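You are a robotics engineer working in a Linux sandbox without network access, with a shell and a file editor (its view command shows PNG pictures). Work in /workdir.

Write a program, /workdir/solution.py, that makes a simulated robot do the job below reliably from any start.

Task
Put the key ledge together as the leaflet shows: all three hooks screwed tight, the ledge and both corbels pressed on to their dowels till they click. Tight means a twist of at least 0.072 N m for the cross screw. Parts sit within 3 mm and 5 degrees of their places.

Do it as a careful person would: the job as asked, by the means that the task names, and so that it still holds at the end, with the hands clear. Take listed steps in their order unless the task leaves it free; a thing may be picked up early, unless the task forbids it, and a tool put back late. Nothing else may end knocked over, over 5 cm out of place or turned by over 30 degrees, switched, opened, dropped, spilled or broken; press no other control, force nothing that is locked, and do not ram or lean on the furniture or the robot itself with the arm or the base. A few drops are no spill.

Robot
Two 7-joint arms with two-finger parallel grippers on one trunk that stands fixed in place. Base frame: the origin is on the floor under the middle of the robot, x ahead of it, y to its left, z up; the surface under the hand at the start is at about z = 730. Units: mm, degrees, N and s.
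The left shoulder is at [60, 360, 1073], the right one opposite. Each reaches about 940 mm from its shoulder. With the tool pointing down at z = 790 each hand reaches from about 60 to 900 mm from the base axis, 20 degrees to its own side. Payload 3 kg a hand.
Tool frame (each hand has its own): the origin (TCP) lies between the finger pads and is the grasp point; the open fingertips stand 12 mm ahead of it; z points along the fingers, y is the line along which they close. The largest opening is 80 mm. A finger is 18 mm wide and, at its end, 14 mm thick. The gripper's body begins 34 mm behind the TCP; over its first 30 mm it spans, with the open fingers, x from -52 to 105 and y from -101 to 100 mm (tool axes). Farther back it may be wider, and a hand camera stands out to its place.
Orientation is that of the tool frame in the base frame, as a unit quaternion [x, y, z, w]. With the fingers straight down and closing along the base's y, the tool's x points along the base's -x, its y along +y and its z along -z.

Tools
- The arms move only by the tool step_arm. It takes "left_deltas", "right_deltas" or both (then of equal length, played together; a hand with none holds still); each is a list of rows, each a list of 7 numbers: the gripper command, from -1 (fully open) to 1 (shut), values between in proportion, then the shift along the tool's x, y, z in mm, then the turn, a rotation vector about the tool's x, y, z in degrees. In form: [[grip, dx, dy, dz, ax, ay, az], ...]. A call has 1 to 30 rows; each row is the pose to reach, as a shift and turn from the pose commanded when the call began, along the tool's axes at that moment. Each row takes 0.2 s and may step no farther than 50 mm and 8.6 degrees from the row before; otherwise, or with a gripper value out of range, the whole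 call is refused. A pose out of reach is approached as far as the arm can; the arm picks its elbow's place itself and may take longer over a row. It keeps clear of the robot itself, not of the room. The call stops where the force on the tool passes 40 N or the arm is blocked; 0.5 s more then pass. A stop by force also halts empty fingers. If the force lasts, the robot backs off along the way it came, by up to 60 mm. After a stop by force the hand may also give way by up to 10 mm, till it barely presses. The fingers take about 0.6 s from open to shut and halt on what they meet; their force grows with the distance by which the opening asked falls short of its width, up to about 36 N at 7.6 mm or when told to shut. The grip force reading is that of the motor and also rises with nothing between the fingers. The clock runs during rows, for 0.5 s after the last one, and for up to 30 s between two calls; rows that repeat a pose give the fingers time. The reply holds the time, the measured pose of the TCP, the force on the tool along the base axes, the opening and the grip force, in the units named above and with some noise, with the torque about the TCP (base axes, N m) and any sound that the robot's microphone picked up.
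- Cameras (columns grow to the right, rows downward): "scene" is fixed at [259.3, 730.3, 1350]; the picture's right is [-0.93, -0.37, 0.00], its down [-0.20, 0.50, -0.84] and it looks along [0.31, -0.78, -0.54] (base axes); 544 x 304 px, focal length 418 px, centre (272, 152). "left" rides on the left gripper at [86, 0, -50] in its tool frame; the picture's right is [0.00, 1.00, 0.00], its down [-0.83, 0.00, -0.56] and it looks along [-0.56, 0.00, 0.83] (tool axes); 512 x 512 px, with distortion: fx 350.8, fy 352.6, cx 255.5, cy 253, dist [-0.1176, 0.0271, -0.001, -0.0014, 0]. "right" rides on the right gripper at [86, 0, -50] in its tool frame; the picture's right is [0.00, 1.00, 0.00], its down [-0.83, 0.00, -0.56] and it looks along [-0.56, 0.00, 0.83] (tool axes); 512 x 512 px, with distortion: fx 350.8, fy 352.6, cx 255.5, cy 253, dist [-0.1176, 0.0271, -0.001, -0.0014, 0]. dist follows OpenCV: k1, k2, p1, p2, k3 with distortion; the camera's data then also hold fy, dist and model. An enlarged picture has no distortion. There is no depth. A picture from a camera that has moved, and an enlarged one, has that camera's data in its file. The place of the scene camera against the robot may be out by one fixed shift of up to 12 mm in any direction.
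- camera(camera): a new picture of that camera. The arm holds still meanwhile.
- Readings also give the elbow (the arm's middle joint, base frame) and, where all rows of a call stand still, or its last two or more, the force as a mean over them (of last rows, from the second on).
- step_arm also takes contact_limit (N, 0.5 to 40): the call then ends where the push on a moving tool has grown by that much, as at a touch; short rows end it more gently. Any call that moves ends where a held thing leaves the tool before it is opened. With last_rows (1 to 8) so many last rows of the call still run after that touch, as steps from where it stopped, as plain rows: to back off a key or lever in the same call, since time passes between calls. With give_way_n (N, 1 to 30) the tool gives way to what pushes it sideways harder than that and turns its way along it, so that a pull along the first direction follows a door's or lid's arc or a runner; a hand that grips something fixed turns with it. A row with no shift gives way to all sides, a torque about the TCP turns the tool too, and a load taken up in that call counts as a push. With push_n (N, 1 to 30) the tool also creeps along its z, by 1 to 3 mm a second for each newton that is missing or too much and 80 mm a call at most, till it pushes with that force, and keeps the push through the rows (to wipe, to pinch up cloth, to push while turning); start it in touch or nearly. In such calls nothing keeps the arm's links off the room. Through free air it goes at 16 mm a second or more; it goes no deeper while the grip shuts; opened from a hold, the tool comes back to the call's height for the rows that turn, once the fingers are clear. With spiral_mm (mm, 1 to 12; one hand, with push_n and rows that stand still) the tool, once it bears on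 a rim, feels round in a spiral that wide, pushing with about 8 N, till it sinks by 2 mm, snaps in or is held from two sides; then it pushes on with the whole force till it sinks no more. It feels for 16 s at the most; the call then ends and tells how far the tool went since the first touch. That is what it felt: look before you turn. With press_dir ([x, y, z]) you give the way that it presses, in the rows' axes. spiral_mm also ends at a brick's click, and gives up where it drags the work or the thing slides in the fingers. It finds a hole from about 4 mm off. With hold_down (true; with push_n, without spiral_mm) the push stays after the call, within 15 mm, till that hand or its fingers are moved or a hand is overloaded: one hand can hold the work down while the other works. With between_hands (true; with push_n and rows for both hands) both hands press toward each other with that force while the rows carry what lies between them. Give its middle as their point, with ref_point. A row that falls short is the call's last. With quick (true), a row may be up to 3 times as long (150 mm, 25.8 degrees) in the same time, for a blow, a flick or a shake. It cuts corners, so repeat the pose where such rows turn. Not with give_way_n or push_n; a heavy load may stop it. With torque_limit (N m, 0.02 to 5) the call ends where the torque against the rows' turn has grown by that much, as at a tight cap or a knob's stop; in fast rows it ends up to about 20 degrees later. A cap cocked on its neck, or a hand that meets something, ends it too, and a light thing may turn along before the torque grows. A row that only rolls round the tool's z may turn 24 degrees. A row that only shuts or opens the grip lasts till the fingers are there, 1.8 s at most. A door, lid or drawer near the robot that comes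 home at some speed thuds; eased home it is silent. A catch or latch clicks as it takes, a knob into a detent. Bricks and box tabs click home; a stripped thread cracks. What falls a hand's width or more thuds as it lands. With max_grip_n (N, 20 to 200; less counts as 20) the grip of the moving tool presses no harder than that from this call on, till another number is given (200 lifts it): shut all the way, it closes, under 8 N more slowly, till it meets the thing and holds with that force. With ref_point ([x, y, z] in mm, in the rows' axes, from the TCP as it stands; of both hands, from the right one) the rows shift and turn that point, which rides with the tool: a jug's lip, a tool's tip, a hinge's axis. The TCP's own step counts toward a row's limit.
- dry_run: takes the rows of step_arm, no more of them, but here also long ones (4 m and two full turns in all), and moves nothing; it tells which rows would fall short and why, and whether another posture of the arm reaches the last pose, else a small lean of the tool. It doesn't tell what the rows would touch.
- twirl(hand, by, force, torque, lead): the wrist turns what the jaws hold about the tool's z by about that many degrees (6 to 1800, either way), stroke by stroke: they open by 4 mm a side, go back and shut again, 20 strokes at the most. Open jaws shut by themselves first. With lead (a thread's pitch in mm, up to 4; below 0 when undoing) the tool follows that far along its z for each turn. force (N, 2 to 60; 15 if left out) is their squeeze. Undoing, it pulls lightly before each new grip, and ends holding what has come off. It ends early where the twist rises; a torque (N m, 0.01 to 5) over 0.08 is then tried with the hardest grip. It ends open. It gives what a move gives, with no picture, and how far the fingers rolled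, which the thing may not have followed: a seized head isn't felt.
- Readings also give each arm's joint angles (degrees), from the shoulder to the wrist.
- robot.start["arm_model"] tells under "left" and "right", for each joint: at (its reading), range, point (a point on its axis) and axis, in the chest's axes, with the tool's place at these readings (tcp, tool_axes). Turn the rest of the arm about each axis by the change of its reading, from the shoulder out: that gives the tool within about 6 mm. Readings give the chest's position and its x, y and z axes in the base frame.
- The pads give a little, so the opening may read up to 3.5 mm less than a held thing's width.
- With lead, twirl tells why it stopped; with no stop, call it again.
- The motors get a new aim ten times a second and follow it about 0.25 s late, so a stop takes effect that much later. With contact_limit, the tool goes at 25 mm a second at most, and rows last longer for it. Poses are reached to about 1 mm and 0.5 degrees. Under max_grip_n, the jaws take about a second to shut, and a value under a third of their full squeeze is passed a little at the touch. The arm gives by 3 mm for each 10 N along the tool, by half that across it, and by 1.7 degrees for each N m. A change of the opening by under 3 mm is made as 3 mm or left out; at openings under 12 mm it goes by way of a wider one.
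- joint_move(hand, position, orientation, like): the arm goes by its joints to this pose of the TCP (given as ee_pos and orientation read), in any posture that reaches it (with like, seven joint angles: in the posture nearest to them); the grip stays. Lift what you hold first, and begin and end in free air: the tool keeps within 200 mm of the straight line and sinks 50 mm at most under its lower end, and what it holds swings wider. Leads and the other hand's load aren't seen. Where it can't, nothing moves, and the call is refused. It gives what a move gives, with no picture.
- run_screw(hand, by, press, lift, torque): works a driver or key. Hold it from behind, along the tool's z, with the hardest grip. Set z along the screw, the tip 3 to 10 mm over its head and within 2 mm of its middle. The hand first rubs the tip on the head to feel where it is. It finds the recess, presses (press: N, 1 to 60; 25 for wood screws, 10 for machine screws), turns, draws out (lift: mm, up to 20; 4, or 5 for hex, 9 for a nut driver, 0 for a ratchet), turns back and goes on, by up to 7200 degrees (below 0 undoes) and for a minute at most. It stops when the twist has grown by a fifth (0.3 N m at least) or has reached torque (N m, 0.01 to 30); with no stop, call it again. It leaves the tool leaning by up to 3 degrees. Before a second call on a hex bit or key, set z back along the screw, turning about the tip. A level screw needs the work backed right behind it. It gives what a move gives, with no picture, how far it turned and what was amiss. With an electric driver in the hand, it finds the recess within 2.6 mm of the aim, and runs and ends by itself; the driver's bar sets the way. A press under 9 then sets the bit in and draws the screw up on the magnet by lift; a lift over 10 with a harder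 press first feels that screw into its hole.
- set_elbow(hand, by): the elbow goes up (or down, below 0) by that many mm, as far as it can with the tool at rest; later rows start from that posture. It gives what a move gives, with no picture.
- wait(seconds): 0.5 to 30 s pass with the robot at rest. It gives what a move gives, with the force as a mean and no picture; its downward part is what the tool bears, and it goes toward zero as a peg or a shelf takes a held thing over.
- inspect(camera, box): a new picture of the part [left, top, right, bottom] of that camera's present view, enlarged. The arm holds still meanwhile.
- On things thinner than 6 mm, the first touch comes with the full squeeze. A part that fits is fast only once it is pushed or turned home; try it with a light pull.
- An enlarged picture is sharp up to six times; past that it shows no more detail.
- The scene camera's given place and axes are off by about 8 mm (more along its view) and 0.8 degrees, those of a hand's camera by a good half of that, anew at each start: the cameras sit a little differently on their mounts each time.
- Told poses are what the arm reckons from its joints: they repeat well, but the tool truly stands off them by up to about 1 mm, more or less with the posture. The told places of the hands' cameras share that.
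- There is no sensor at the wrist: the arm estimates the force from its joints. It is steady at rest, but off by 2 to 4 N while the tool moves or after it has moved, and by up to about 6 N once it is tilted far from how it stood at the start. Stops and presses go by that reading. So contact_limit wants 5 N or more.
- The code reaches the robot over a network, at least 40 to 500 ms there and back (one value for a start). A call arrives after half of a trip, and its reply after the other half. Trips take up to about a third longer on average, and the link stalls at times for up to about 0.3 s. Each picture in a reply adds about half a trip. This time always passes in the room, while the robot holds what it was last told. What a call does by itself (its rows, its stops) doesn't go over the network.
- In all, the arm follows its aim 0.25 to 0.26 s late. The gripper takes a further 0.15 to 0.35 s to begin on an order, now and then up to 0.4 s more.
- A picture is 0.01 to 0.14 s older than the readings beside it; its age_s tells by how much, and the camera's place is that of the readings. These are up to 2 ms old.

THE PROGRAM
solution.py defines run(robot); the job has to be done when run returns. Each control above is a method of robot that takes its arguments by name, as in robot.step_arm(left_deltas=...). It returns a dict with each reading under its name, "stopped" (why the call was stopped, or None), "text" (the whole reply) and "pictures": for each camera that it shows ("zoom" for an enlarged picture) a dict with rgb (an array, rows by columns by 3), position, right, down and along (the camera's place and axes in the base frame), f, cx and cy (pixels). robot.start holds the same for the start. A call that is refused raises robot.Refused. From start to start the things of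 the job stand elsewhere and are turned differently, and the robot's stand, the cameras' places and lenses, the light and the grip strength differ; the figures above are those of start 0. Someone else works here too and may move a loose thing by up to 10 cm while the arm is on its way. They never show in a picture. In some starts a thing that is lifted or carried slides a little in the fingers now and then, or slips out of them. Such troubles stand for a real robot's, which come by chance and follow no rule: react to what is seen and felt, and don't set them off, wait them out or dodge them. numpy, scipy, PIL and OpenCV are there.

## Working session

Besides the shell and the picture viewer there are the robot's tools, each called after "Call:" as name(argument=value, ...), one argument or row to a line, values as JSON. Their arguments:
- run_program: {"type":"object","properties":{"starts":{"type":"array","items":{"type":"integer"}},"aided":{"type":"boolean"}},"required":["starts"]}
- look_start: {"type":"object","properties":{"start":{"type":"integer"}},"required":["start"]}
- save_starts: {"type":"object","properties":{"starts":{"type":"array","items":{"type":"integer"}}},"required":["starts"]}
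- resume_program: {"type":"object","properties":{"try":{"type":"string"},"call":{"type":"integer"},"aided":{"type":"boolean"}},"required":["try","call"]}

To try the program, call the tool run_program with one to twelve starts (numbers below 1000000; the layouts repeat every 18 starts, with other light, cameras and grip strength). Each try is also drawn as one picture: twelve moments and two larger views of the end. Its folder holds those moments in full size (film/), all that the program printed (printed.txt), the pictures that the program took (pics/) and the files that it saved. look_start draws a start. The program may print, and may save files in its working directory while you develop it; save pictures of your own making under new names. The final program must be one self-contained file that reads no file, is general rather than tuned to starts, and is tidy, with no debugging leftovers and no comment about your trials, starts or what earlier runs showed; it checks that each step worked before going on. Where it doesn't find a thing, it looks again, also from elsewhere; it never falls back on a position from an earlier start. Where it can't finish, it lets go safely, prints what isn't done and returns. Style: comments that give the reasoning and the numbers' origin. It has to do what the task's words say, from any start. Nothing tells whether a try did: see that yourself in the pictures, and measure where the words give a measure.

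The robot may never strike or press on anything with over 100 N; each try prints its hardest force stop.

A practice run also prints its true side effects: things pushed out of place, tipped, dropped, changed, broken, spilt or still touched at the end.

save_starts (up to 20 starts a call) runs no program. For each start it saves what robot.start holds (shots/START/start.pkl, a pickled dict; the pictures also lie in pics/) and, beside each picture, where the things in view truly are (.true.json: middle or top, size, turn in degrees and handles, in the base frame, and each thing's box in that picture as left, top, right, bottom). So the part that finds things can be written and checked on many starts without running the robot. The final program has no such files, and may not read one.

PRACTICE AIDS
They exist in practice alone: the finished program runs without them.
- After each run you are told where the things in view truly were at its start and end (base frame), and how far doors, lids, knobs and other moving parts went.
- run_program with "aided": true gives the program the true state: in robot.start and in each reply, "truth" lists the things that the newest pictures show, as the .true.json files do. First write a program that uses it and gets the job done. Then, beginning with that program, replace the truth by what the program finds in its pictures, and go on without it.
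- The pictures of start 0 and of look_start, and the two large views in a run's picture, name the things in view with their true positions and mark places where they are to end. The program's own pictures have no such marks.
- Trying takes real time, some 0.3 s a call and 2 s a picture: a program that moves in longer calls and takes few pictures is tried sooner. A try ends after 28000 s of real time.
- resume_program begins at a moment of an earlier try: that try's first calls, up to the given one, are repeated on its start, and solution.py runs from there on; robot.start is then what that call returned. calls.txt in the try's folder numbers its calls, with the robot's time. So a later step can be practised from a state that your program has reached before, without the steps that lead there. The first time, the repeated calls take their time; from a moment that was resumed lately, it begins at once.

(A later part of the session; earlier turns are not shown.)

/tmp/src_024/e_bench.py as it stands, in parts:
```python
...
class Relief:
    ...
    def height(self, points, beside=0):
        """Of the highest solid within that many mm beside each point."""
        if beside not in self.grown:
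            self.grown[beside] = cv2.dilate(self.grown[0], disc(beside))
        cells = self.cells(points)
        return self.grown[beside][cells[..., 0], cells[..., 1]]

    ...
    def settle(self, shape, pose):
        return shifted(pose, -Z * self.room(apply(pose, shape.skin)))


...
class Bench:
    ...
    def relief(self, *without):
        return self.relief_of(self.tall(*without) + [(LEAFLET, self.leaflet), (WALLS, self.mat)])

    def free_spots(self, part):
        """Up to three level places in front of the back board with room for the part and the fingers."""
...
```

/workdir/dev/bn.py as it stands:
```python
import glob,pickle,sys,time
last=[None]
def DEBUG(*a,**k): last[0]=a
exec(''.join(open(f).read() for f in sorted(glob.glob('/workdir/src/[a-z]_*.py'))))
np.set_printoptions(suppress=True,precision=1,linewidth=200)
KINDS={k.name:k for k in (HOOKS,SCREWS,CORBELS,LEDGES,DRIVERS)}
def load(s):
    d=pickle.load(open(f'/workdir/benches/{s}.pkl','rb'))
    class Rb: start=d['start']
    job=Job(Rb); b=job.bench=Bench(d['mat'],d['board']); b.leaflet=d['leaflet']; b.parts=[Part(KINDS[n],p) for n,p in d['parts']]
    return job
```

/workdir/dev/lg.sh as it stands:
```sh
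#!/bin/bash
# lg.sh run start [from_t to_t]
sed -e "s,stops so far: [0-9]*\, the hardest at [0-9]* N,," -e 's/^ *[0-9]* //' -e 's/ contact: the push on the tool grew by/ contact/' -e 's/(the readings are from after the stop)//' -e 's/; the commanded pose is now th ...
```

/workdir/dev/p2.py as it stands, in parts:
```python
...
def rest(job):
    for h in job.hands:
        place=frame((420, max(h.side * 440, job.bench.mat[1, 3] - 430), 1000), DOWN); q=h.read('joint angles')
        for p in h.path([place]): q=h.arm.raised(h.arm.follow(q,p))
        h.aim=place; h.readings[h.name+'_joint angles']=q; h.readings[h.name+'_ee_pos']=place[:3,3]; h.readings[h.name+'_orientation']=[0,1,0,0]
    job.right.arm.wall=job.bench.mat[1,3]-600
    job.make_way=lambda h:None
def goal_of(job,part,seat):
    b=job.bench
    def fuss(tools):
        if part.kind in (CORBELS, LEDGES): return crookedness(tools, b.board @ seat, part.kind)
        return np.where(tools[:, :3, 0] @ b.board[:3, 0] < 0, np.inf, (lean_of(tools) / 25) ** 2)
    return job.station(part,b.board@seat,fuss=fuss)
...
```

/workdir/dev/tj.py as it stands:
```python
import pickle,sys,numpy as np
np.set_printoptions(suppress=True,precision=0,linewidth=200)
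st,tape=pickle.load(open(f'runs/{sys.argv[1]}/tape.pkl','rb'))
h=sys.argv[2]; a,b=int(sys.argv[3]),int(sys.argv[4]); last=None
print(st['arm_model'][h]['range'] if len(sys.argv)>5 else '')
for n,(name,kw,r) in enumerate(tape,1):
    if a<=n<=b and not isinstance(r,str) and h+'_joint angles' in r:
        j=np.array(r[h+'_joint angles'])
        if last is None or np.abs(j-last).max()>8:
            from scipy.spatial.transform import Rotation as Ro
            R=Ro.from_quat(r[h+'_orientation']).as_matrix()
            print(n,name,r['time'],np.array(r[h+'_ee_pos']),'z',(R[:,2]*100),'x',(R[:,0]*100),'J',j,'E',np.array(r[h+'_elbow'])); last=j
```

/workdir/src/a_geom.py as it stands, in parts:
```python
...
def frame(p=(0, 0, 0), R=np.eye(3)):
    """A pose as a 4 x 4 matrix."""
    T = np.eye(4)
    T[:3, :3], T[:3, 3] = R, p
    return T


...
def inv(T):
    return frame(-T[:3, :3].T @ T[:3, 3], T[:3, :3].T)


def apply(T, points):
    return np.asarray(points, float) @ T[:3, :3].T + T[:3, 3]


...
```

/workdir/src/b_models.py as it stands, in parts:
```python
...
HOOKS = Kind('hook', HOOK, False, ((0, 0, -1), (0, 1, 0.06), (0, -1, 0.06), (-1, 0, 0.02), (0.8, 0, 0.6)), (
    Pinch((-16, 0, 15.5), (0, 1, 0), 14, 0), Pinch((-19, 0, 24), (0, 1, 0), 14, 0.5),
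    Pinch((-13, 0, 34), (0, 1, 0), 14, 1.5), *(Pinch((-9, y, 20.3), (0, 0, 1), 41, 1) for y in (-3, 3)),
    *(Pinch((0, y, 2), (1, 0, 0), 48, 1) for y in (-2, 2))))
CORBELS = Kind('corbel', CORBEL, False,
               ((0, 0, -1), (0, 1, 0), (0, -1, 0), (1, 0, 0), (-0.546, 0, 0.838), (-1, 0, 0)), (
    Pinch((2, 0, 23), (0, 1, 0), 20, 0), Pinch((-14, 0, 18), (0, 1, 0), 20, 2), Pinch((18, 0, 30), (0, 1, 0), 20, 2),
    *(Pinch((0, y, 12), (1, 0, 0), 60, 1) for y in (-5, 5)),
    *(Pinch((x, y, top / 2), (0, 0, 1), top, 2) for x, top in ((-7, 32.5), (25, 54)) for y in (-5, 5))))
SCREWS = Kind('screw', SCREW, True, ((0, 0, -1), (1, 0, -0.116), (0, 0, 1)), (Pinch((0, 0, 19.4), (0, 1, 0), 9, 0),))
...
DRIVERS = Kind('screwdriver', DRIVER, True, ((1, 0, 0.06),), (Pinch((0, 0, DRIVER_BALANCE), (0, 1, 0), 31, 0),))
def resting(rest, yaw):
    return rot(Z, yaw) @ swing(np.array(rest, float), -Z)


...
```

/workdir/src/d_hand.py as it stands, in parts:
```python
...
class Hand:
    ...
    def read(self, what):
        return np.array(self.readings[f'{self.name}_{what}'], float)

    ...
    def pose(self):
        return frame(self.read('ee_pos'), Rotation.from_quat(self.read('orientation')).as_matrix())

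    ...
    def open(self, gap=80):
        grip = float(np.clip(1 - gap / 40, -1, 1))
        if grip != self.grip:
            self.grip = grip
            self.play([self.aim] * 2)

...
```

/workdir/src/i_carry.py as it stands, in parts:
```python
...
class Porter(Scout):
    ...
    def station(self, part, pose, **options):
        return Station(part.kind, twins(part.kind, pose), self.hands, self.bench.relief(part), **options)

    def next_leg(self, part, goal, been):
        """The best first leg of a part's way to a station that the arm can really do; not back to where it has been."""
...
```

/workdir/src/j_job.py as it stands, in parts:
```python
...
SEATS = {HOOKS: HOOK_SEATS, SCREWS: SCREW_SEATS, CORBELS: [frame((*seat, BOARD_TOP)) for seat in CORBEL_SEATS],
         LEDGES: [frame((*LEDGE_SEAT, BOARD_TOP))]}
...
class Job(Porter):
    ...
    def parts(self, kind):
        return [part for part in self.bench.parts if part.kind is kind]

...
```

View /workdir/runs/026_start21/film.png

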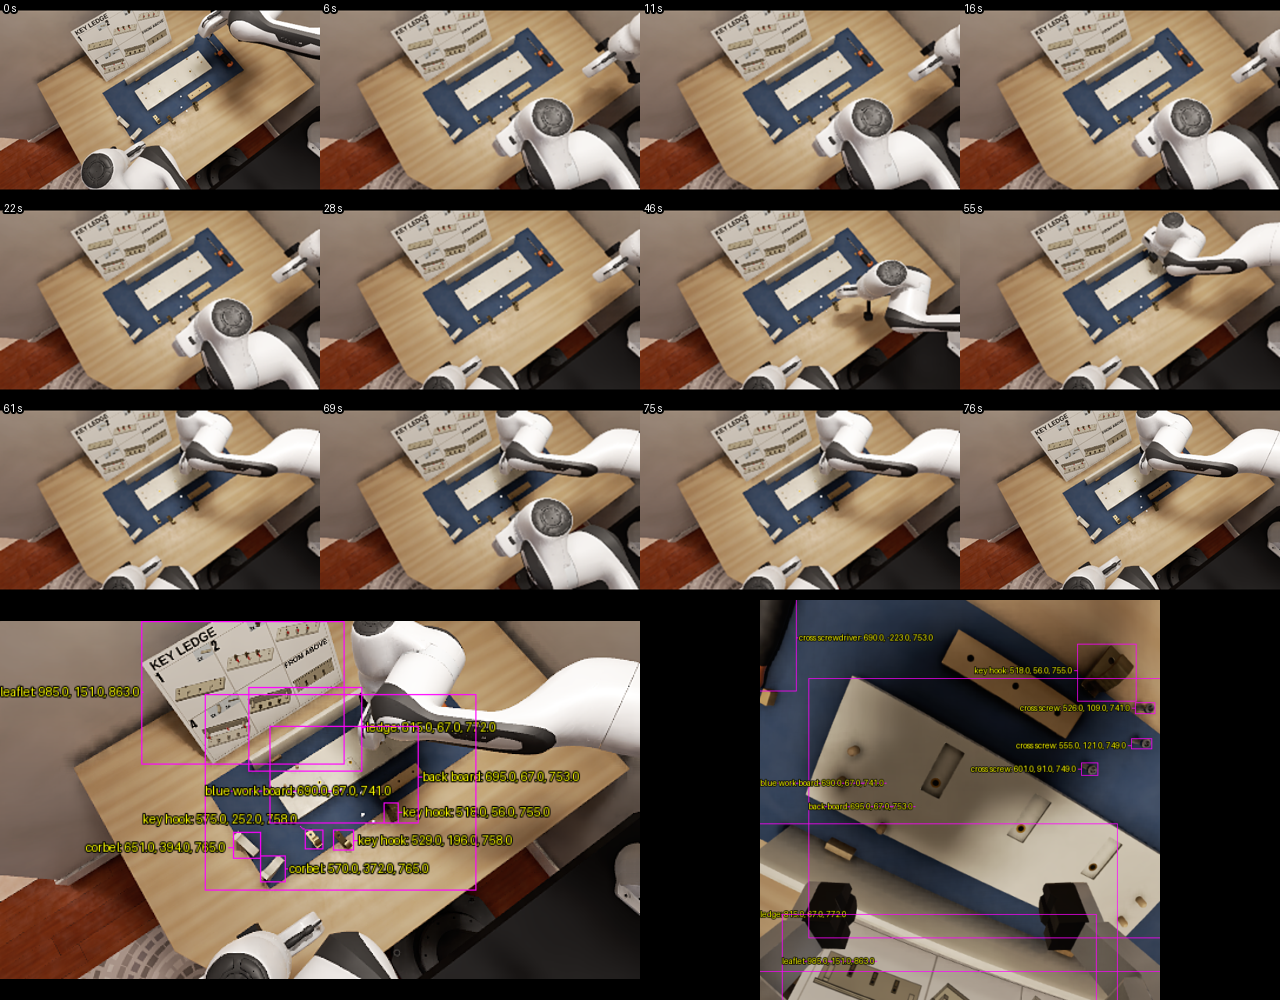

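```bash
cd /workdir; python3 dev/tj.py 026_start21 right 1 40; python3 - <<'EOF'
import pickle,glob,numpy as np
np.set_printoptions(suppress=True,precision=0,linewidth=200)
for f in sorted(glob.glob('runs/02[46]_start*/tape.pkl')):
    st,tape=pickle.load(open(f,'rb')); B=[t for t in st['truth'] if t['name']=='back board']
    E=np.array([r['right_elbow'] for n,k,r in tape if not isinstance(r,str) and 'right_elbow' in r]); by=B[0]['centre'][1] if B else np.nan
    print(f[5:16],'by',by,'start',np.array(st['right_ee_pos']),np.array(st['right_elbow']),np.array(st['right_joint angles']),'L',np.array(st['left_ee_pos']),'first',E[1],'min gap',E[:,1].min()-by+600)
EOF
```

```text
1 step_arm 2.7 [ 684. -105. 1066.] z [   0.    0. -100.] x [-100.    0.   -0.] J [ 52.  27. -37.  88.  17.  70.  13.] E [ 223. -232. 1325.]
2 step_arm 5.8 [ 450. -179. 1084.] z [   1.    0. -100.] x [-100.    0.   -1.] J [ 54. -24. -26. 139. -12.  62.  35.] E [  54. -430. 1392.]
11 step_arm 18.7 [ 420. -189. 1088.] z [  -0.   -1. -100.] x [-100.    0.    0.] J [ 45. -28. -17. 143.  -9.  65.  33.] E [  20. -434. 1389.]
18 step_arm 30.8 [ 523. -256.  955.] z [ 17.   4. -98.] x [-96. -21. -17.] J [ 43.  -7. -31. 148.  -7.  28.   5.] E [ 114. -368. 1395.]
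20 step_arm 35.8 [ 700. -363.  955.] z [ -0.  17. -98.] x [  3. -98. -17.] J [  22.   26.  -28.  104.   26.   57. -110.] E [ 263. -318. 1325.]
22 step_arm 39.6 [ 589. -157.  959.] z [  -0.    9. -100.] x [   1. -100.   -9.] J [ 44.  12. -25. 123.  14.  45. -80.] E [ 182. -290. 1368.]
24 step_arm 45.6 [491.   9. 959.] z [   8.   -4. -100.] x [-87.  49.  -9.] J [ 73.  12. -32. 123.   3.  45.  69.] E [ 142. -243. 1367.]
26 step_arm 49.2 [673. -22. 860.] z [  -0.    0. -100.] x [-73.  68.   0.] J [ 51.  44. -27.  90.  24.  52.  58.] E [ 263. -172. 1247.]
28 step_arm 55.5 [690. -57. 860.] z [   0.   -0. -100.] x [ 12. -99.   0.] J [ 28.  41.  -3.  91.   2.  49. -73.] E [ 299. -238. 1259.]
30 step_arm 60.3 [675. -14. 928.] z [-23. -13. -97.] x [-84. -47.  26.] J [ 37.  48. -12.  66.   9.  82.  -4.] E [ 301. -199. 1224.]
024_start18 by -33.0 start [ 672. -182. 1014.] [ 233. -317. 1347.] [ 12.  18.   5. 102.  -2.  59.  17.] L [ 528.  225. 1058.] first [ -14. -368. 1391.] min gap 97.79999999999995
024_start22 by 17.0 start [ 616. -209. 1023.] [ 180. -331. 1375.] [ 11.   8.   5. 116.  -1.  56.  16.] L [549. 315. 998.] first [ -15. -367. 1391.] min gap 94.0
024_start23 by -83.0 start [ 604. -195. 1023.] [ 172. -329. 1378.] [ 11.   6.   6. 118.  -1.  56.  17.] L [ 592.  309. 1025.] first [ -15. -367. 1391.] min gap 143.0
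024_start24 by -133.0 start [ 536. -287.  998.] [ 109. -350. 1396.] [  4.  -6.   4. 137.   1.  49.   8.] L [ 579.  165. 1061.] first [ -19. -358. 1390.] min gap 285.9
024_start25 by -133.0 start [ 586. -308. 1007.] [ 148. -351. 1387.] [  5.   1.   0. 127.   0.  52.   6.] L [ 572.  248. 1010.] first [ -17. -364. 1390.] min gap 280.1
024_start26 by -33.0 start [ 627. -241. 1016.] [ 187. -337. 1373.] [  7.   9.   5. 116.  -1.  55.  12.] L [ 648.  246. 1046.] first [ -17. -363. 1390.] min gap 89.89999999999998
024_start28 by -133.0 start [ 607. -251. 1040.] [ 160. -341. 1383.] [  7.   4.   5. 119.  -0.  58.  12.] L [502. 220. 985.] first [ -17. -362. 1391.] min gap 130.0
024_start30 by -133.0 start [ 566. -269.  985.] [ 145. -345. 1388.] [  6.   1.   4. 132.  -0.  48.  10.] L [493. 264. 999.] first [ -17. -361. 1390.] min gap 247.0
024_start31 by -33.0 start [ 617. -179. 1010.] [ 191. -323. 1370.] [ 12.  10.   6. 115.  -1.  55.  19.] L [ 606.  304. 1087.] first [ -15. -368. 1391.] min gap 163.0
024_start32 by 17.0 start [ 495. -184. 1048.] [  73. -347. 1399.] [ 16. -12.   6. 136.   2.  56.  21.] L [468. 273. 983.] first [ -13. -372. 1391.] min gap 80.10000000000002
024_start34 by -83.0 start [ 538. -328. 1036.] [  89. -354. 1398.] [ -0. -10.   4. 135.   1.  54.   3.] L [ 548.  224. 1017.] first [ -21. -352. 1389.] min gap 159.89999999999998
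024_start35 by 17.0 start [ 596. -147.  986.] [ 189. -312. 1369.] [ 18.  10.   4. 119.  -1.  51.  22.] L [ 455.  312. 1079.] first [ -11. -377. 1391.] min gap 88.10000000000002
026_start19 by 67.0 start [ 482.  -60. 1028.] [ 115. -319. 1392.] [ 28.  -2.   7. 128.   0.  54.  35.] L [ 512.  356. 1036.] first [  -6. -388. 1392.] min gap 145.2
026_start20 by 17.0 start [ 549. -131.  986.] [ 158. -317. 1382.] [ 20.   4.   5. 126.  -0.  49.  25.] L [ 445.  312. 1022.] first [ -10. -378. 1391.] min gap 182.10000000000002
026_start21 by 67.0 start [ 684. -105. 1066.] [ 223. -232. 1326.] [ 52.  27. -37.  88.  17.  70.  13.] L [484. 453. 999.] first [  54. -430. 1392.] min gap 89.0
026_start22 by 17.0 start [ 616. -209. 1023.] [ 180. -331. 1375.] [ 11.   8.   5. 116.  -1.  56.  16.] L [549. 315. 998.] first [ -15. -367. 1391.] min gap 187.0
026_start23 by -83.0 start [ 604. -195. 1023.] [ 172. -329. 1378.] [ 11.   6.   6. 118.  -1.  56.  17.] L [ 592.  309. 1025.] first [ -15. -367. 1391.] min gap 285.0
026_start24 by -133.0 start [ 536. -287.  998.] [ 109. -350. 1396.] [  4.  -6.   4. 137.   1.  49.   8.] L [ 579.  165. 1061.] first [ -19. -358. 1390.] min gap 247.3
026_start25 by -133.0 start [ 586. -308. 1007.] [ 148. -351. 1387.] [  5.   1.   0. 127.   0.  52.   6.] L [ 572.  248. 1010.] first [ -17. -364. 1390.] min gap 251.89999999999998
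026_start26 by -33.0 start [ 627. -241. 1016.] [ 187. -337. 1373.] [  7.   9.   5. 116.  -1.  55.  12.] L [ 648.  246. 1046.] first [ -17. -363. 1390.] min gap 227.0
026_start27 by -83.0 start [ 628. -235.  998.] [ 195. -335. 1369.] [  8.  10.   5. 117.  -1.  53.  13.] L [ 503.  224. 1037.] first [ -17. -364. 1390.] min gap 255.89999999999998
026_start29 by -83.0 start [ 663. -215. 1051.] [ 210. -329. 1361.] [  9.  13.   5. 104.  -1.  63.  14.] L [ 562.  255. 1068.] first [ -15. -366. 1391.] min gap 237.8
026_start32 by 17.0 start [ 495. -184. 1048.] [  73. -347. 1399.] [ 16. -12.   6. 136.   2.  56.  21.] L [468. 273. 983.] first [ -13. -372. 1391.] min gap 161.10000000000002
026_start33 by 17.0 start [ 409.  -39. 1057.] [  68. -344. 1399.] [ 37. -12.   6. 134.   1.  58.  42.] L [ 544.  419. 1080.] first [   0. -399. 1392.] min gap 159.2
```

```bash
cd /workdir; for s in 24 32 29 23; do echo == $s; W=190 dev/lg.sh 026 $s | grep -v TRUE | grep -B4 -A1 -E "free way|get there" | head -32; done
```

```text
== 24
 [113 step_arm t=230.8] stopped in row 13 (left hand): the force on the tool changed by as much as was asked
t232 lowered [-0.21 -0.01 5.84] [0.09 -0.31 -0.36] [-1.5 -1.8 2.2]
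t237 board [-0.24 -0.12 0.04] 0.01 0.94 432.00 
 [120 step_arm t=241.8] left hand out of reach, approached as far as the arm can: row 16 (row 16: the arm is stretched; short by 7.0 mm and 1.0 degrees)
t242 TROUBLE the left arm didn't get there (out of reach) 
 [122 step_arm t=244.3] left hand out of reach, approached as far as the arm can: row 2 (row 2: the arm is stretched; short by 15.0 mm and 0.0 degrees)
t244 TROUBLE the left hand has no free way 
 [124 step_arm t=247.1] left hand out of reach, approached as far as the arm can: row 2 (row 2: the arm is stretched; short by 21.0 mm and 0.0 degrees)
--
t1337 load screwdriver [0.09 0.04 -0.26] [0.03 -0.5 0.] 0.69 31.70 #68
t1345 handover [-0.25 -1.93 -1.08] 0.26 0.63 #69
t1350 taker at [-0.57 -0.11 0.68]
t1352 taken 30.40 [-2.4 -1.4 -0.8] [-1.2 -0.4 -0.3]
t1361 TROUBLE the left hand has no free way 
t1371 elbow right [6] [-23.3 -33. 40.5 159.4 27.7 48.9 -6.]
--
t1386 board [-0.63 -0.09 -0.39] 0.10 0.91 1696.00 
t1386 review ledge [764.22 -132.86 738.7] 0.83 736.00 
t1386 review corbel [702.43 208.49 739.91] 0.95 550.00 
t1386 review corbel [616.92 154.69 737.94] 0.99 1125.00 
t1386 TROUBLE the left hand has no free way 
t1402 board [0.13 -0.08 -0.1] 0.10 0.91 1652.00 
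t1402 review ledge [764.22 -132.86 738.7] 0.88 708.00 
t1402 review corbel [702.43 208.49 739.91] 0.91 612.50 
t1402 review corbel [616.92 154.69 737.94] 0.97 1125.00 
t1402 TROUBLE the left hand has no free way 
t1416 board [-0.01 -0.03 0.] 0.07 0.91 1668.00 
t1416 review ledge [764.22 -132.86 738.7] 0.91 684.00 
t1416 review corbel [702.43 208.49 739.91] 0.88 605.00 
t1416 review corbel [616.92 154.69 737.94] 0.98 1125.00 
t1416 TROUBLE the left hand has no free way 
t1431 board [-0.11 0.11 -0.15] 0.07 0.92 1640.00 
== 32
t251 load hook [-0.36 -0.2 -0.81] [-0.22 0.28 -0.72] 0.97 13.70 #8
 [122 step_arm t=259.1] stopped in row 20 (right hand): the force on the tool changed by as much as was asked
t259 put hook [0.04 0.55 -4.97] [-1.7 -0.7 0.7]
t262 leg left True 0.00 11.75 [-19. 0. 29.]
t262 TROUBLE the right hand has no free way 
t269 elbow right [6] [102.6 18.4 -46.7 135.7 -36.8 61.1 -16.1]
--
t321 load hook [0.05 0.01 -0.01] [-0.01 0.05 -0.07] 0.96 13.70 #11
 [163 step_arm t=329.7] stopped in row 11 (left hand): the force on the tool changed by as much as was asked
t331 lowered [0.28 0.07 5.79] [0.88 0.17 -0.31] [1.2 -0.2 0.9]
t336 board [-0.06 -0. 0.29] -0.06 0.94 712.00 
t336 TROUBLE the left hand has no free way 
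t360 board [0.9 1.74 -0.39] 0.06 0.96 4496.00 
--
t435 load hook [0.1 0.07 -0.07] [-0.02 0.03 -0.16] 0.94 13.70 #18
 [234 step_arm t=444.9] stopped in row 13 (left hand): the force on the tool changed by as much as was asked
t446 lowered [0.28 -0.2 5.56] [0.38 -0.1 -0.44] [0.5 -1. 0.6]
t451 board [0. 0.07 0.29] -0.06 0.90 532.00 
t451 TROUBLE the left hand has no free way 
t475 board [0.94 1.38 -0.26] 0.01 0.96 3844.00 
== 29
t222 load hook [0.19 -0.01 -0.14] [0.02 0.47 0.02] 0.93 13.60 #7
 [112 step_arm t=234.9] stopped in row 13 (left hand): the force on the tool changed by as much as was asked
t236 lowered [0.26 -0.15 5.22] [0.76 -0.15 -0.38] [0.2 3. 0.9]
t242 board [0.29 0.02 0.19] 0.05 0.96 448.00 
t242 TROUBLE the left hand has no free way 
t257 elbow right [4] [-34.9 -24.5 36. 153.1 18.3 47.8 -8.6]
--
t360 load hook [-0.04 -0.03 0.01] [-0.03 0.2 -0.02] 0.98 13.60 #14
 [187 step_arm t=367.2] stopped in row 13 (left hand): the force on the tool changed by as much as was asked
t368 lowered [-0.2 0.28 5.84] [-0.3 0.18 -0.46] [0.6 -0.7 2.]
t374 board [-0.15 0.06 0.06] 0.02 0.98 424.00 
t374 TROUBLE the left hand has no free way 
t401 board [0.52 0.36 -0.82] -0.02 0.93 4516.00 
== 23
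t431 load hook [0.03 0. -0.04] [0. 0.62 0.05] 0.97 13.60 #14
 [186 step_arm t=439.8] stopped in row 13 (left hand): the force on the tool changed by as much as was asked
t441 lowered [-0.05 0.1 6.15] [0.35 0.1 -0.45] [-0.1 -0.8 1.3]
t447 board [0.03 0.04 0.13] 0.04 0.96 456.00 
t447 TROUBLE the left hand has no free way 
t474 board [0.04 -0.5 -0.31] 0.02 0.96 4292.00 
--
t506 board [0.09 -0.06 0.14] 0.00 0.95 672.00 
t506 load hook [-0.13 -0.01 0.18] [0. 0.03 -0.05] 0.99 13.60 #17
t524 lowered [-0.19 -0.26 6.15] [0.11 -0.46 -0.45] [-0.9 0.4 4.6]
t530 board [-0.01 0.26 0.15] 0.02 0.97 476.00 
t530 TROUBLE the left hand has no free way 
t558 board [0.08 -0.62 -0.42] 0.03 0.96 4320.00 
```

```bash
cd /workdir; python3 dev/tj.py 026_start24 left 116 126; python3 dev/tj.py 026_start32 right 112 130; echo; W=250 dev/lg.sh 026 27 540 640 | head -24; echo; W=210 dev/lg.sh 026 25 1930 2600 | grep -v -E "board \[|review (screwd|corb)" | cut -c1-210 | sed -e 's/hook([^ ]* //g' -e 's/screw([^ ]* //g' | head -90
```

```text
116 step_arm 235.3 [ 600. -137.  776.] z [ 10.  18. -98.] x [99.  0. 11.] J [  26.   62.   28.   71.  -42.   60. -114.] E [ 324.  187. 1156.]
120 step_arm 241.8 [ 625. -152.  826.] z [-14.  15. -98.] x [27. 96. 11.] J [ 39.  78.  13.  27. -13.  88. -60.] E [ 302.  141. 1061.]
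126 step_arm 253.7 [ 419.  440. 1000.] z [   0.   -0. -100.] x [-100.   -0.   -0.] J [  1. -27. -14. 157.  -8.  50.  -6.] E [ -13.  383. 1391.]

112 step_arm 237.0 [561.  99. 818.] z [ 26.  45. -85.] x [-43. -74. -52.] J [ 23.  41.  20. 116.   9.  -4. -34.] E [ 293. -229. 1261.]
115 step_arm 241.8 [568. 109. 755.] z [ 26.  45. -85.] x [-43. -74. -52.] J [ 25.  51.  19. 109.   7.  -7. -34.] E [ 316. -211. 1210.]
118 step_arm 251.2 [408. -79. 798.] z [ 43. -75. -50.] x [ 25. -44.  86.] J [ 95.  39. -38. 128. -34.  57. -34.] E [  89. -106. 1276.]
127 step_arm 267.1 [408. -80. 886.] z [ 43. -75. -51.] x [ 24. -44.  86.] J [100.  26. -44. 132. -38.  66. -37.] E [  82. -162. 1332.]
128 step_arm 269.3 [393. -75. 894.] z [ 40. -66. -64.] x [ -4. -70.  71.] J [103.  18. -47. 136. -37.  61. -16.] E [  85. -197. 1355.]
129 set_elbow 270.5 [393. -76. 894.] z [ 40. -66. -64.] x [ -3. -71.  71.] J [ 88.  15. -32. 135. -42.  64. -13.] E [ 108. -213. 1360.]
130 step_arm 276.1 [318. -56. 934.] z [   9.   -1. -100.] x [-98.  17.  -9.] J [ 83. -15. -35. 156. -22.  36.  77.] E [ 105. -383. 1396.]

t560 board [0.1 -0.1 0.16] 0.05 0.96 3628.00 
t560 review ledge [865.15 -82.66 738.58] 0.98 1572.00 
t560 review screwdriver [741.38 -372.94 749.81] 0.73 1689.00 
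t560 review corbel [729.92 285.21 730.31] 0.89 307.50 
t560 review corbel [850.28 218.42 739.33] 0.85 392.50 
t560 classify [655.44 -237.85 750.] ['screw 0.71 84']
t572 classify [652.72 -239.05 741.34] ['screw 0.93 112']
t572 found screw [653.08 -239.33 742.35] [-0.95 0.27 0.15]
t572 TROUBLE no grasp is free for the screw 
 TRUE hook(720,13,774)y-90t0 hook(720,-178,774)y-89t0 hook(721,-82,774)y-90t0 screw(733,12,756)y-102t0 ledge(865,-83,772)y-90t0 screw(653,-240,741)y120t82 corbel(850,218,765)y177t0 corbel(730,286,757)y128t0 screw(733,-83,756)y-25t0 screwd(740,-373,75
t582 elbow right [6] [59.4 28.4 -47.1 114.7 18. 50.9 -29.7]
 [268 set_elbow t=583.7] right hand out of reach, approached as far as the arm can: row 1
t584 now [37.8 21.7 -23.7 115.2 2.7 49.1 -19.5]
t597 board [-0.28 -0.11 0.1] 0.00 0.96 3680.00 
t597 review ledge [865.15 -82.66 738.58] 0.98 1640.00 
t597 review screwdriver [741.38 -372.94 749.81] 0.73 1683.00 
t597 review corbel [729.92 285.21 730.31] 0.89 307.50 
t597 review corbel [850.28 218.42 739.33] 0.88 395.00 
t597 classify [655.44 -234.85 749.99] ['screw 0.76 101']
t609 classify [653.03 -239.64 741.32] ['screw 0.94 115']
t609 found screw [653.39 -239.43 742.13] [-0.95 0.27 0.15]
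t609 TROUBLE no grasp is free for the screw 
 TRUE hook(720,13,774)y-90t0 hook(720,-178,774)y-89t0 hook(721,-82,774)y-90t0 screw(733,12,756)y-102t0 ledge(865,-83,772)y-90t0 screw(653,-240,741)y120t82 corbel(850,218,765)y177t0 corbel(730,286,757)y128t0 screw(733,-83,756)y-25t0 screwd(740,-373,75
t631 board [-0.13 0.04 0.26] 0.02 0.96 3776.00 

t1939 sight corbel [0.44 0.01 0.73] [-0.42 0.18 0.52] 0.93 #90
t1946 gripped left 59.60 60.00 [0.03 0.72 -0.3] lean 30.00 [2.1 1. -0.7]
t1951 elbow left [11] [-16.5 43.4 45.4 114.5 -14.7 47.9 -113.1]
 [682 set_elbow t=1952.7] left hand out of reach, approached as far as the arm can: row 1
t1953 now [15.4 32.2 12.7 114.4 16.9 48.2 -134.1]
t1956 load corbel [0.01 0.1 -0.23] [0.54 -0.46 -0.27] 1.00 59.60 #91
 [687 step_arm t=1963.1] stopped in row 17 (left hand): the force on the tool changed by as much as was asked
t1963 put corbel [0.55 0.25 -2.08] [-2. 1.2 0.1]
t1966 leg right True 0.00 0.04 [2. 0. 25.]
t1980 sight corbel [-0.06 0.21 0.74] [-0.02 0.06 -0.38] 0.98 #92
t1988 gripped right 19.60 20.00 [0.14 -0.32 -1.07] lean 0.00 [1.4 0.5 0.8]
t1995 load corbel [0.25 -0.06 -0.2] [0.03 0.14 -0.04] 0.92 19.60 #93
t1997 load corbel [0.03 -0. -0.01] [0.02 -0.06 0.01] 0.95 19.60 #94
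 [714 step_arm t=2011.7] stopped in row 14 (right hand): the force on the tool changed by as much as was asked
t2013 lowered [0.48 -0.09 15.45] [-0.32 -0.09 1.55] [-0.9 1. 0.]
 [716 step_arm t=2016.4] heard: snap | stopped in row 15 (right hand): the force on the tool changed by as much as was asked
t2016 pressed [0.05 -0.01 0.14] [-1.1 0.3 0.6] 1 
t2020 DONE press the ledge on 
 TRUE ledge(766,-133,772)y-90t0 corbel(656,-305,784)y-90t0 corbel(656,39,784)y-90t0 sc
t2020 leg right True 0.31 0.13 [-0. 0. 57.]
t2028 sight ledge [0.54 0.06 0.32] [-0.02 0.02 -0.08] 1.00 #95
t2036 gripped right 15.90 16 [0.23 0.45 -0.23] lean 0.00 [-0.8 0.8 1.7]
 [727 step_arm t=2039.3] stopped in row 6 (right hand): the held thing left the tool
t2039 TROUBLE the right hand has lost its load 
 TRUE ledge(712,-133,772)y-90t0 corbel(656,-305,784)y-90t0 corbel(656,39,784)y-90t0 s
t2056 classify [576.15 -287.8 749.96] ['ledge 0.34 -220', 'ledge 0.51 37']
t2071 classify [507.74 -356.74 746.15] ['ledge 0.62 386', 'ledge 0.29 -441']
t2071 classify [579.11 -77.8 749.94] ['ledge 0.36 -146', 'ledge 0.66 166']
t2071 found ledge [545.86 -146.51 750.14] [-0.99 0.01 -0.16]
t2071 TROUBLE no grasp is free for the ledge 
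 TRUE ledge(712,-133,772)y-90t0 corbel(656,-305,784)y-90t0 corbel(656,39,784)y-90t0 s
t2090 classify [576.09 51.2 749.93] ['ledge 0.81 360']
t2090 found ledge [712.95 -85. 772.33] [0.04 0. 1.]
t2090 leg right True 2.28 0.19 [-0. 0. 54.]
t2098 sight ledge [-0.2 -3.17 0.02] [-0.97 -0. -0.31] 0.79 #96
t2107 gripped right 15.90 16 [0.06 -0.02 1.36] lean 0.00 [-2.7 0.8 -0.1]
t2111 load ledge [-0. -0.16 -0.51] [-0.02 0.02 0.] 0.92 15.90 #97
t2114 load ledge [-0. -0.15 -0.65] [-0.02 -0.08 0.] 0.90 15.90 #98
 [764 step_arm t=2119.4] stopped in row 6 (right hand): the force on the tool changed by as much as was asked
t2120 lowered [-0.12 0.27 15.97] [-0.02 0.47 12.27] [-1.8 1.3 -0.8]
 [766 step_arm t=2122.8] stopped in row 8 (right hand): the force on the tool changed by as much as was asked
t2123 nudged 11.97 
 [767 step_arm t=2139.8] the right tool went since the first touch: [-9.3, 1.5, -3.0]
t2140 spiralled 8.88 
t2140 TROUBLE the ledge doesn't find its dowels 
 TRUE ledge(687,-177,802)y-88t1 corbel(653,-299,784)y-90t0 corbel(656,45,784)y-91t0 s
 [771 step_arm t=2149.6] stopped in row 14 (right hand): the force on the tool changed by as much as was asked
t2150 put ledge [0.08 -0.5 -0.7] [-0.9 0.6 0.8]
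t2166 review ledge [713.12 -88.08 737.92] 0.82 1836.00 
t2166 leg left True 10.00 10.01 [-0. 15.35 53.97]
t2178 sight ledge [-0.28 -1.68 0.05] [-0.12 -0.01 0.11] 0.96 #99
t2186 gripped left 15.90 16 [0.22 -0.16 0.16] lean 10.00 [0.2 -0.1 0.5]
t2190 load ledge [-0.09 -0.06 -0.52] [-0.01 0.35 0.02] 0.95 15.90 #100
t2192 load ledge [-0.1 -0.05 -0.56] [-0.01 0.3 0.01] 0.93 15.90 #101
 [797 step_arm t=2197.9] stopped in row 6 (left hand): the force on the tool changed by as much as was asked
t2199 lowered [0.21 0.16 15.78] [0.51 0.46 13.38] [0.1 1.1 -1.8]
 [799 step_arm t=2201.7] stopped in row 9 (left hand): the force on the tool changed by as much as was asked
t2202 nudged 13.27 
 [800 step_arm t=2218.9] the left tool went since the first touch: [7.6, 3.4, -5.1]
t2219 spiralled 7.34 
t2219 TROUBLE the ledge doesn't find its dowels 
 TRUE ledge(703,-171,796)y-87t3 corbel(654,-294,784)y-91t0 corbel(661,50,784)y-91t0 s
 [805 step_arm t=2230.2] stopped in row 15 (left hand): the force on the tool changed by as much as was asked
t2230 put ledge [-0.01 0.77 -0.22] [2. -0.3 0.]
t2251 review ledge [712.69 -88.96 737.92] 0.82 1796.00 
t2251 leg right True 20.00 19.98 [-0. 0.68 53.88]
t2258 sight ledge [0.56 -0.01 0.22] [-0. 0.01 -0.24] 0.83 #102
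t2266 gripped right 15.90 16 [-0.17 0.39 0.58] lean 20.00 [-0.3 0.8 1.7]
t2270 load ledge [0.23 -0.09 -0.63] [-0.01 -0.28 -0.02] 1.00 15.90 #103
t2273 load ledge [0.23 -0.1 -0.62] [-0.02 -0.2 -0.] 0.97 15.90 #104
 [837 step_arm t=2285.6] stopped in row 6 (right hand): the force on the tool changed by as much as was asked
t2287 lowered [-0.63 0.1 15.94] [-0.23 -0.1 12.34] [-1.6 0.7 -1.6]
 [839 step_arm t=2289.0] stopped in row 8 (right hand): the force on the tool changed by as much as was asked
t2289 nudged 12.04 
 [840 step_arm t=2303.7] the right tool went since the first touch: [6.8, 0.2, -5.5] | stopped in row 3 (right hand): it sank and bears again, or is held from two sides
t2304 spiralled 6.51 
t2304 TROUBLE the ledge doesn't find its dowels 
 TRUE ledge(700,-165,800)y-93t3 corbel(651,-290,784)y-91t0 corbel(657,54,784)y-91t0 s
 [845 step_arm t=2314.6] stopped in row 15 (right hand): the force on the tool changed by as much as was asked
t2315 put ledge [0.79 0.03 -0.3] [0.1 0.6 -0.2]
t2332 review ledge [714.13 -88.9 737.92] 0.85 1788.00 
t2332 leg right True 20.00 19.98 [0. -0.68 53.88]
t2337 sight ledge [-0.19 0.04 0.28] [0.07 -0.01 -0.06] 0.80 #105
t2346 gripped right 15.90 16 [0.28 0.08 0.42] lean 20.00 [0.3 0.4 2.]
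t2351 load ledge [-0.1 -0.04 -0.36] [0.02 -0.11 0.07] 0.92 15.90 #106
t2353 load ledge [-0.12 -0.07 -0.37] [0.01 -0.1 0.05] 0.92 15.90 #107
 [871 step_arm t=2358.7] stopped in row 6 (right hand): the force on the tool changed by as much as was asked
t2360 lowered [0.06 0.21 15.] [-0.64 0.31 12.4] [-0.8 0.8 -0.7]
 [873 step_arm t=2362.1] stopped in row 8 (right hand): the force on the tool changed by as much as was asked
t2362 nudged 12.29 
```

```bash
cd /workdir; cat > dev/mc.py <<'EOF'
import sys; exec(open('/workdir/dev/p2.py').read().split("if __name__")[0])
name,N=sys.argv[1],int(sys.argv[2]); kind=KINDS[name]; rng=np.random.default_rng(1); fails=[]; total=0
def prepared(s):
    job=load(s); rest(job); b=job.bench
    for k in (HOOKS,SCREWS):
        for p,seat in zip(job.parts(k),SEATS[k]):
            if k is HOOKS and kind is not HOOKS or k is SCREWS and kind in (CORBELS,DRIVERS) : p.seat=seat
    if kind in (HOOKS,SCREWS,CORBELS): job.parts(kind)[1].seat=SEATS[kind][0]
    part=job.parts(kind)[0]
    if kind is DRIVERS: goal=job.station(part,part.pose)
    else: goal=goal_of(job,part,SEATS[kind][1])
    return job,part,goal
def sample(job,part):
    b=job.bench; relief=b.relief(part)
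    for _ in range(1000):
        spot=apply(b.mat,(rng.uniform(-200,100),rng.uniform(-260,260),0)); r=kind.rests[{SCREWS:1,DRIVERS:0}.get(kind,rng.integers(len(kind.rests)))]
        R=resting(r,rng.uniform(0,360)); pose=relief.settle(kind.shape,frame(spot-R@kind.shape.middle,R))
        if apply(pose,kind.shape.corners)[:,2].min()-relief.height(apply(pose,(0,0,-38) if kind is DRIVERS else kind.shape.middle))<1.5 and pose[2,3]<770+30*(kind is CORBELS): return pose
plain=relays
if __name__=='__main__':
  for s in map(int,sys.argv[3:]):
    job,part,goal=prepared(s); b=job.bench; memo=list(plain(kind,b.free_spots(part),job.hands,b.relief(part),[])); relays=lambda *a: memo
    for _ in range(N):
        part.pose=pose=sample(job,part); part.lost=False; total+=1
        try: job.next_leg(part,goal,[])
        except Trouble: fails.append(1); m=inv(b.mat)@pose; print(s,name,apply(m,kind.shape.middle).round(),'z',m[:3,2].round(1),'up',m[2,:3].round(1),'free',int(np.isfinite(job.station(part,pose).costs).sum()))
  print(name,len(fails),'of',total)
EOF
export OMP_NUM_THREADS=1 OPENBLAS_NUM_THREADS=1; time (python3 dev/mc.py screw 40 0 9 > /tmp/o1; python3 dev/mc.py screwdriver 40 0 9 >> /tmp/o1) & (python3 dev/mc.py hook 40 0 9 > /tmp/o2; python3 dev/mc.py corbel 40 0 9 >> /tmp/o2); wait; cat /tmp/o1 /tmp/o2
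```

```text
0 screw [-77.  26.   4.] z [ 0.  -1.   0.1] up [-1.   0.   0.1] free 0
0 screw [17. 21. 23.] z [-0.2  1.   0.1] up [-1.  -0.   0.1] free 0
0 screw [-181.   73.   -4.] z [ 0.6 -0.8  0.1] up [-1.   0.   0.1] free 0
0 screw [ -22. -125.   23.] z [-1.  -0.1  0.1] up [-1.  -0.   0.1] free 0
0 screw [46. 95. 23.] z [0.4 0.9 0.1] up [-1.  -0.   0.1] free 0
0 screw [-118. -256.    4.] z [-0.6 -0.8  0.1] up [-1.  -0.   0.1] free 0
0 screw [ 16. 174.  23.] z [0.2 1.  0.1] up [-1.  -0.   0.1] free 0
0 screw [ -23. -247.    4.] z [-0.5 -0.9  0.1] up [-1.   0.   0.1] free 0
0 screw [ 76. 170.   4.] z [-0.5 -0.8  0.1] up [-1.   0.   0.1] free 0
0 screw [-87. -95.   4.] z [-0.4 -0.9  0.1] up [-1.   0.   0.1] free 0
0 screw [-146.  -54.    4.] z [-0.1  1.   0.1] up [-1.  -0.   0.1] free 0
0 screw [-87. -41.   4.] z [-0.5 -0.9  0.1] up [-1.   0.   0.1] free 0
0 screw [-90. -27.   4.] z [-0.7  0.7  0.1] up [-1.  -0.   0.1] free 0
0 screw [-167. -154.   -4.] z [-0.4  0.9  0.1] up [-1.  -0.   0.1] free 0
0 screw [-177.   -6.   -4.] z [0.7 0.7 0.1] up [-1.   0.   0.1] free 0
0 screw [ -80. -106.    4.] z [ 0.6 -0.8  0.1] up [-1.   0.   0.1] free 0
9 screw [ -49. -251.    4.] z [ 1.  -0.2  0.1] up [-1.   0.   0.1] free 0
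9 screw [-18. 159.  23.] z [-0.6  0.8  0.1] up [-1.  -0.   0.1] free 0
9 screw [-88. -12.   4.] z [0.2 1.  0.1] up [-1.  -0.   0.1] free 0
9 screw [-177.  241.   -4.] z [ 0.1 -1.   0.1] up [-1.   0.   0.1] free 0
9 screw [-186. -169.   -4.] z [0.4 0.9 0.1] up [-1.  -0.   0.1] free 0
9 screw [-39. -25.  23.] z [ 1.  -0.3  0.1] up [-1.   0.   0.1] free 0
9 screw [39. 89. 23.] z [ 0.6 -0.8  0.1] up [-1.   0.   0.1] free 0
9 screw [  82. -248.    4.] z [-0.6  0.8  0.1] up [-1.  -0.   0.1] free 0
9 screw [-172.   52.   -4.] z [-0.1  1.   0.1] up [-1.  -0.   0.1] free 0
9 screw [-71.  96.   4.] z [-0.7  0.7  0.1] up [-1.  -0.   0.1] free 0
9 screw [-76. -19.   4.] z [-0.4  0.9  0.1] up [-1.  -0.   0.1] free 0
9 screw [-172.  241.   -4.] z [-0.5  0.8  0.1] up [-1.  -0.   0.1] free 0
9 screw [75. 89.  4.] z [0.5 0.9 0.1] up [-1.  -0.   0.1] free 0
9 screw [-180. -174.   -4.] z [-0.2  1.   0.1] up [-1.  -0.   0.1] free 0
screw 30 of 80
0 screwdriver [ 80. -28.  13.] z [-0.1 -1.  -0.1] up [-1.   0.  -0.1] free 0
0 screwdriver [-83. 110.  13.] z [ 0.  -1.  -0.1] up [-1.   0.  -0.1] free 0
9 screwdriver [  -1. -227.   13.] z [-1.  -0.  -0.1] up [-1.   0.  -0.1] free 0
9 screwdriver [  7. 222.  13.] z [-1.   0.1 -0.1] up [-1.  -0.  -0.1] free 0
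9 screwdriver [-93. 130.  13.] z [-0.1 -1.  -0.1] up [-1.   0.  -0.1] free 0
9 screwdriver [-54. 240.  13.] z [ 0.6  0.8 -0.1] up [-1.  -0.  -0.1] free 0
screwdriver 6 of 80
0 hook [-118. -256.   10.] z [-0.5 -0.6 -0.6] up [-0.8 -0.  -0.6] free 0
0 hook [ -23. -247.   10.] z [-0.4 -0.7 -0.6] up [-0.8  0.  -0.6] free 49
0 hook [ 76. 170.   8.] z [-0.8  0.5 -0.1] up [-0.   1.  -0.1] free 0
0 hook [-87. -95.  10.] z [-0.3 -0.7 -0.6] up [-0.8  0.  -0.6] free 181
0 hook [-86. 117.   8.] z [ 0.4  0.9 -0.1] up [-0.   1.  -0.1] free 0
0 hook [-97.  23.  10.] z [ 0.8 -0.  -0.6] up [-0.8  0.  -0.6] free 300
0 hook [-91. -27.  19.] z [-0.5  0.6 -0.6] up [-0.8 -0.  -0.6] free 359
0 hook [-194.  170.    2.] z [ 0.7  0.3 -0.6] up [-0.8  0.  -0.6] free 199
9 hook [-176. -119.    2.] z [ 0.3 -0.8 -0.6] up [-0.8  0.  -0.6] free 167
9 hook [-85. 253.  10.] z [-0.2  0.8 -0.6] up [-0.8 -0.  -0.6] free 208
9 hook [-188. -212.    2.] z [ 0.8 -0.  -0.6] up [-0.8 -0.  -0.6] free 205
9 hook [-159.  152.    9.] z [-0.7  0.4 -0.6] up [-0.8 -0.  -0.6] free 395
9 hook [-175.  -97.    2.] z [-0.  -0.8 -0.6] up [-0.8  0.  -0.6] free 179
9 hook [ 48. 226.  10.] z [-0.2 -0.8 -0.6] up [-0.8  0.  -0.6] free 4
9 hook [-90. 190.  10.] z [-0.5 -0.6 -0.6] up [-0.8  0.  -0.6] free 196
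9 hook [ 94. 121.  10.] z [ 0.4 -0.7 -0.6] up [-0.8  0.  -0.6] free 0
9 hook [-99.  98.  10.] z [-0.5  0.6 -0.6] up [-0.8 -0.  -0.6] free 4
9 hook [ 31. 234.  10.] z [ 0.4  0.7 -0.6] up [-0.8 -0.  -0.6] free 4
9 hook [ 77. 226.  10.] z [-0.7 -0.4 -0.6] up [-0.8  0.  -0.6] free 11
hook 19 of 80
0 corbel [  75. -239.   12.] z [ 0.5 -0.1 -0.8] up [ 0.5 -0.  -0.8] free 42
0 corbel [-107.  -54.   21.] z [-0.5  0.2 -0.8] up [ 0.5  0.  -0.8] free 265
0 corbel [ -8. -62.  31.] z [ 0.4 -0.4 -0.8] up [ 0.5 -0.  -0.8] free 106
0 corbel [-114.  147.   12.] z [ 0.  -0.5 -0.8] up [ 0.5 -0.  -0.8] free 151
9 corbel [-147.   66.   12.] z [-0.2 -0.5 -0.8] up [ 0.5 -0.  -0.8] free 246
9 corbel [-114.  233.   12.] z [ 0.3  0.4 -0.8] up [ 0.5  0.  -0.8] free 283
9 corbel [-83.  17.  12.] z [ 0.1 -0.5 -0.8] up [ 0.5 -0.  -0.8] free 0
9 corbel [-192. -173.    4.] z [ 0.   0.5 -0.8] up [ 0.5  0.  -0.8] free 236
9 corbel [ 36. -73.  31.] z [ 0.5  0.1 -0.8] up [ 0.5  0.  -0.8] free 110
corbel 9 of 80
real	0m12.839s
user	0m12.174s
sys	0m0.484s
```

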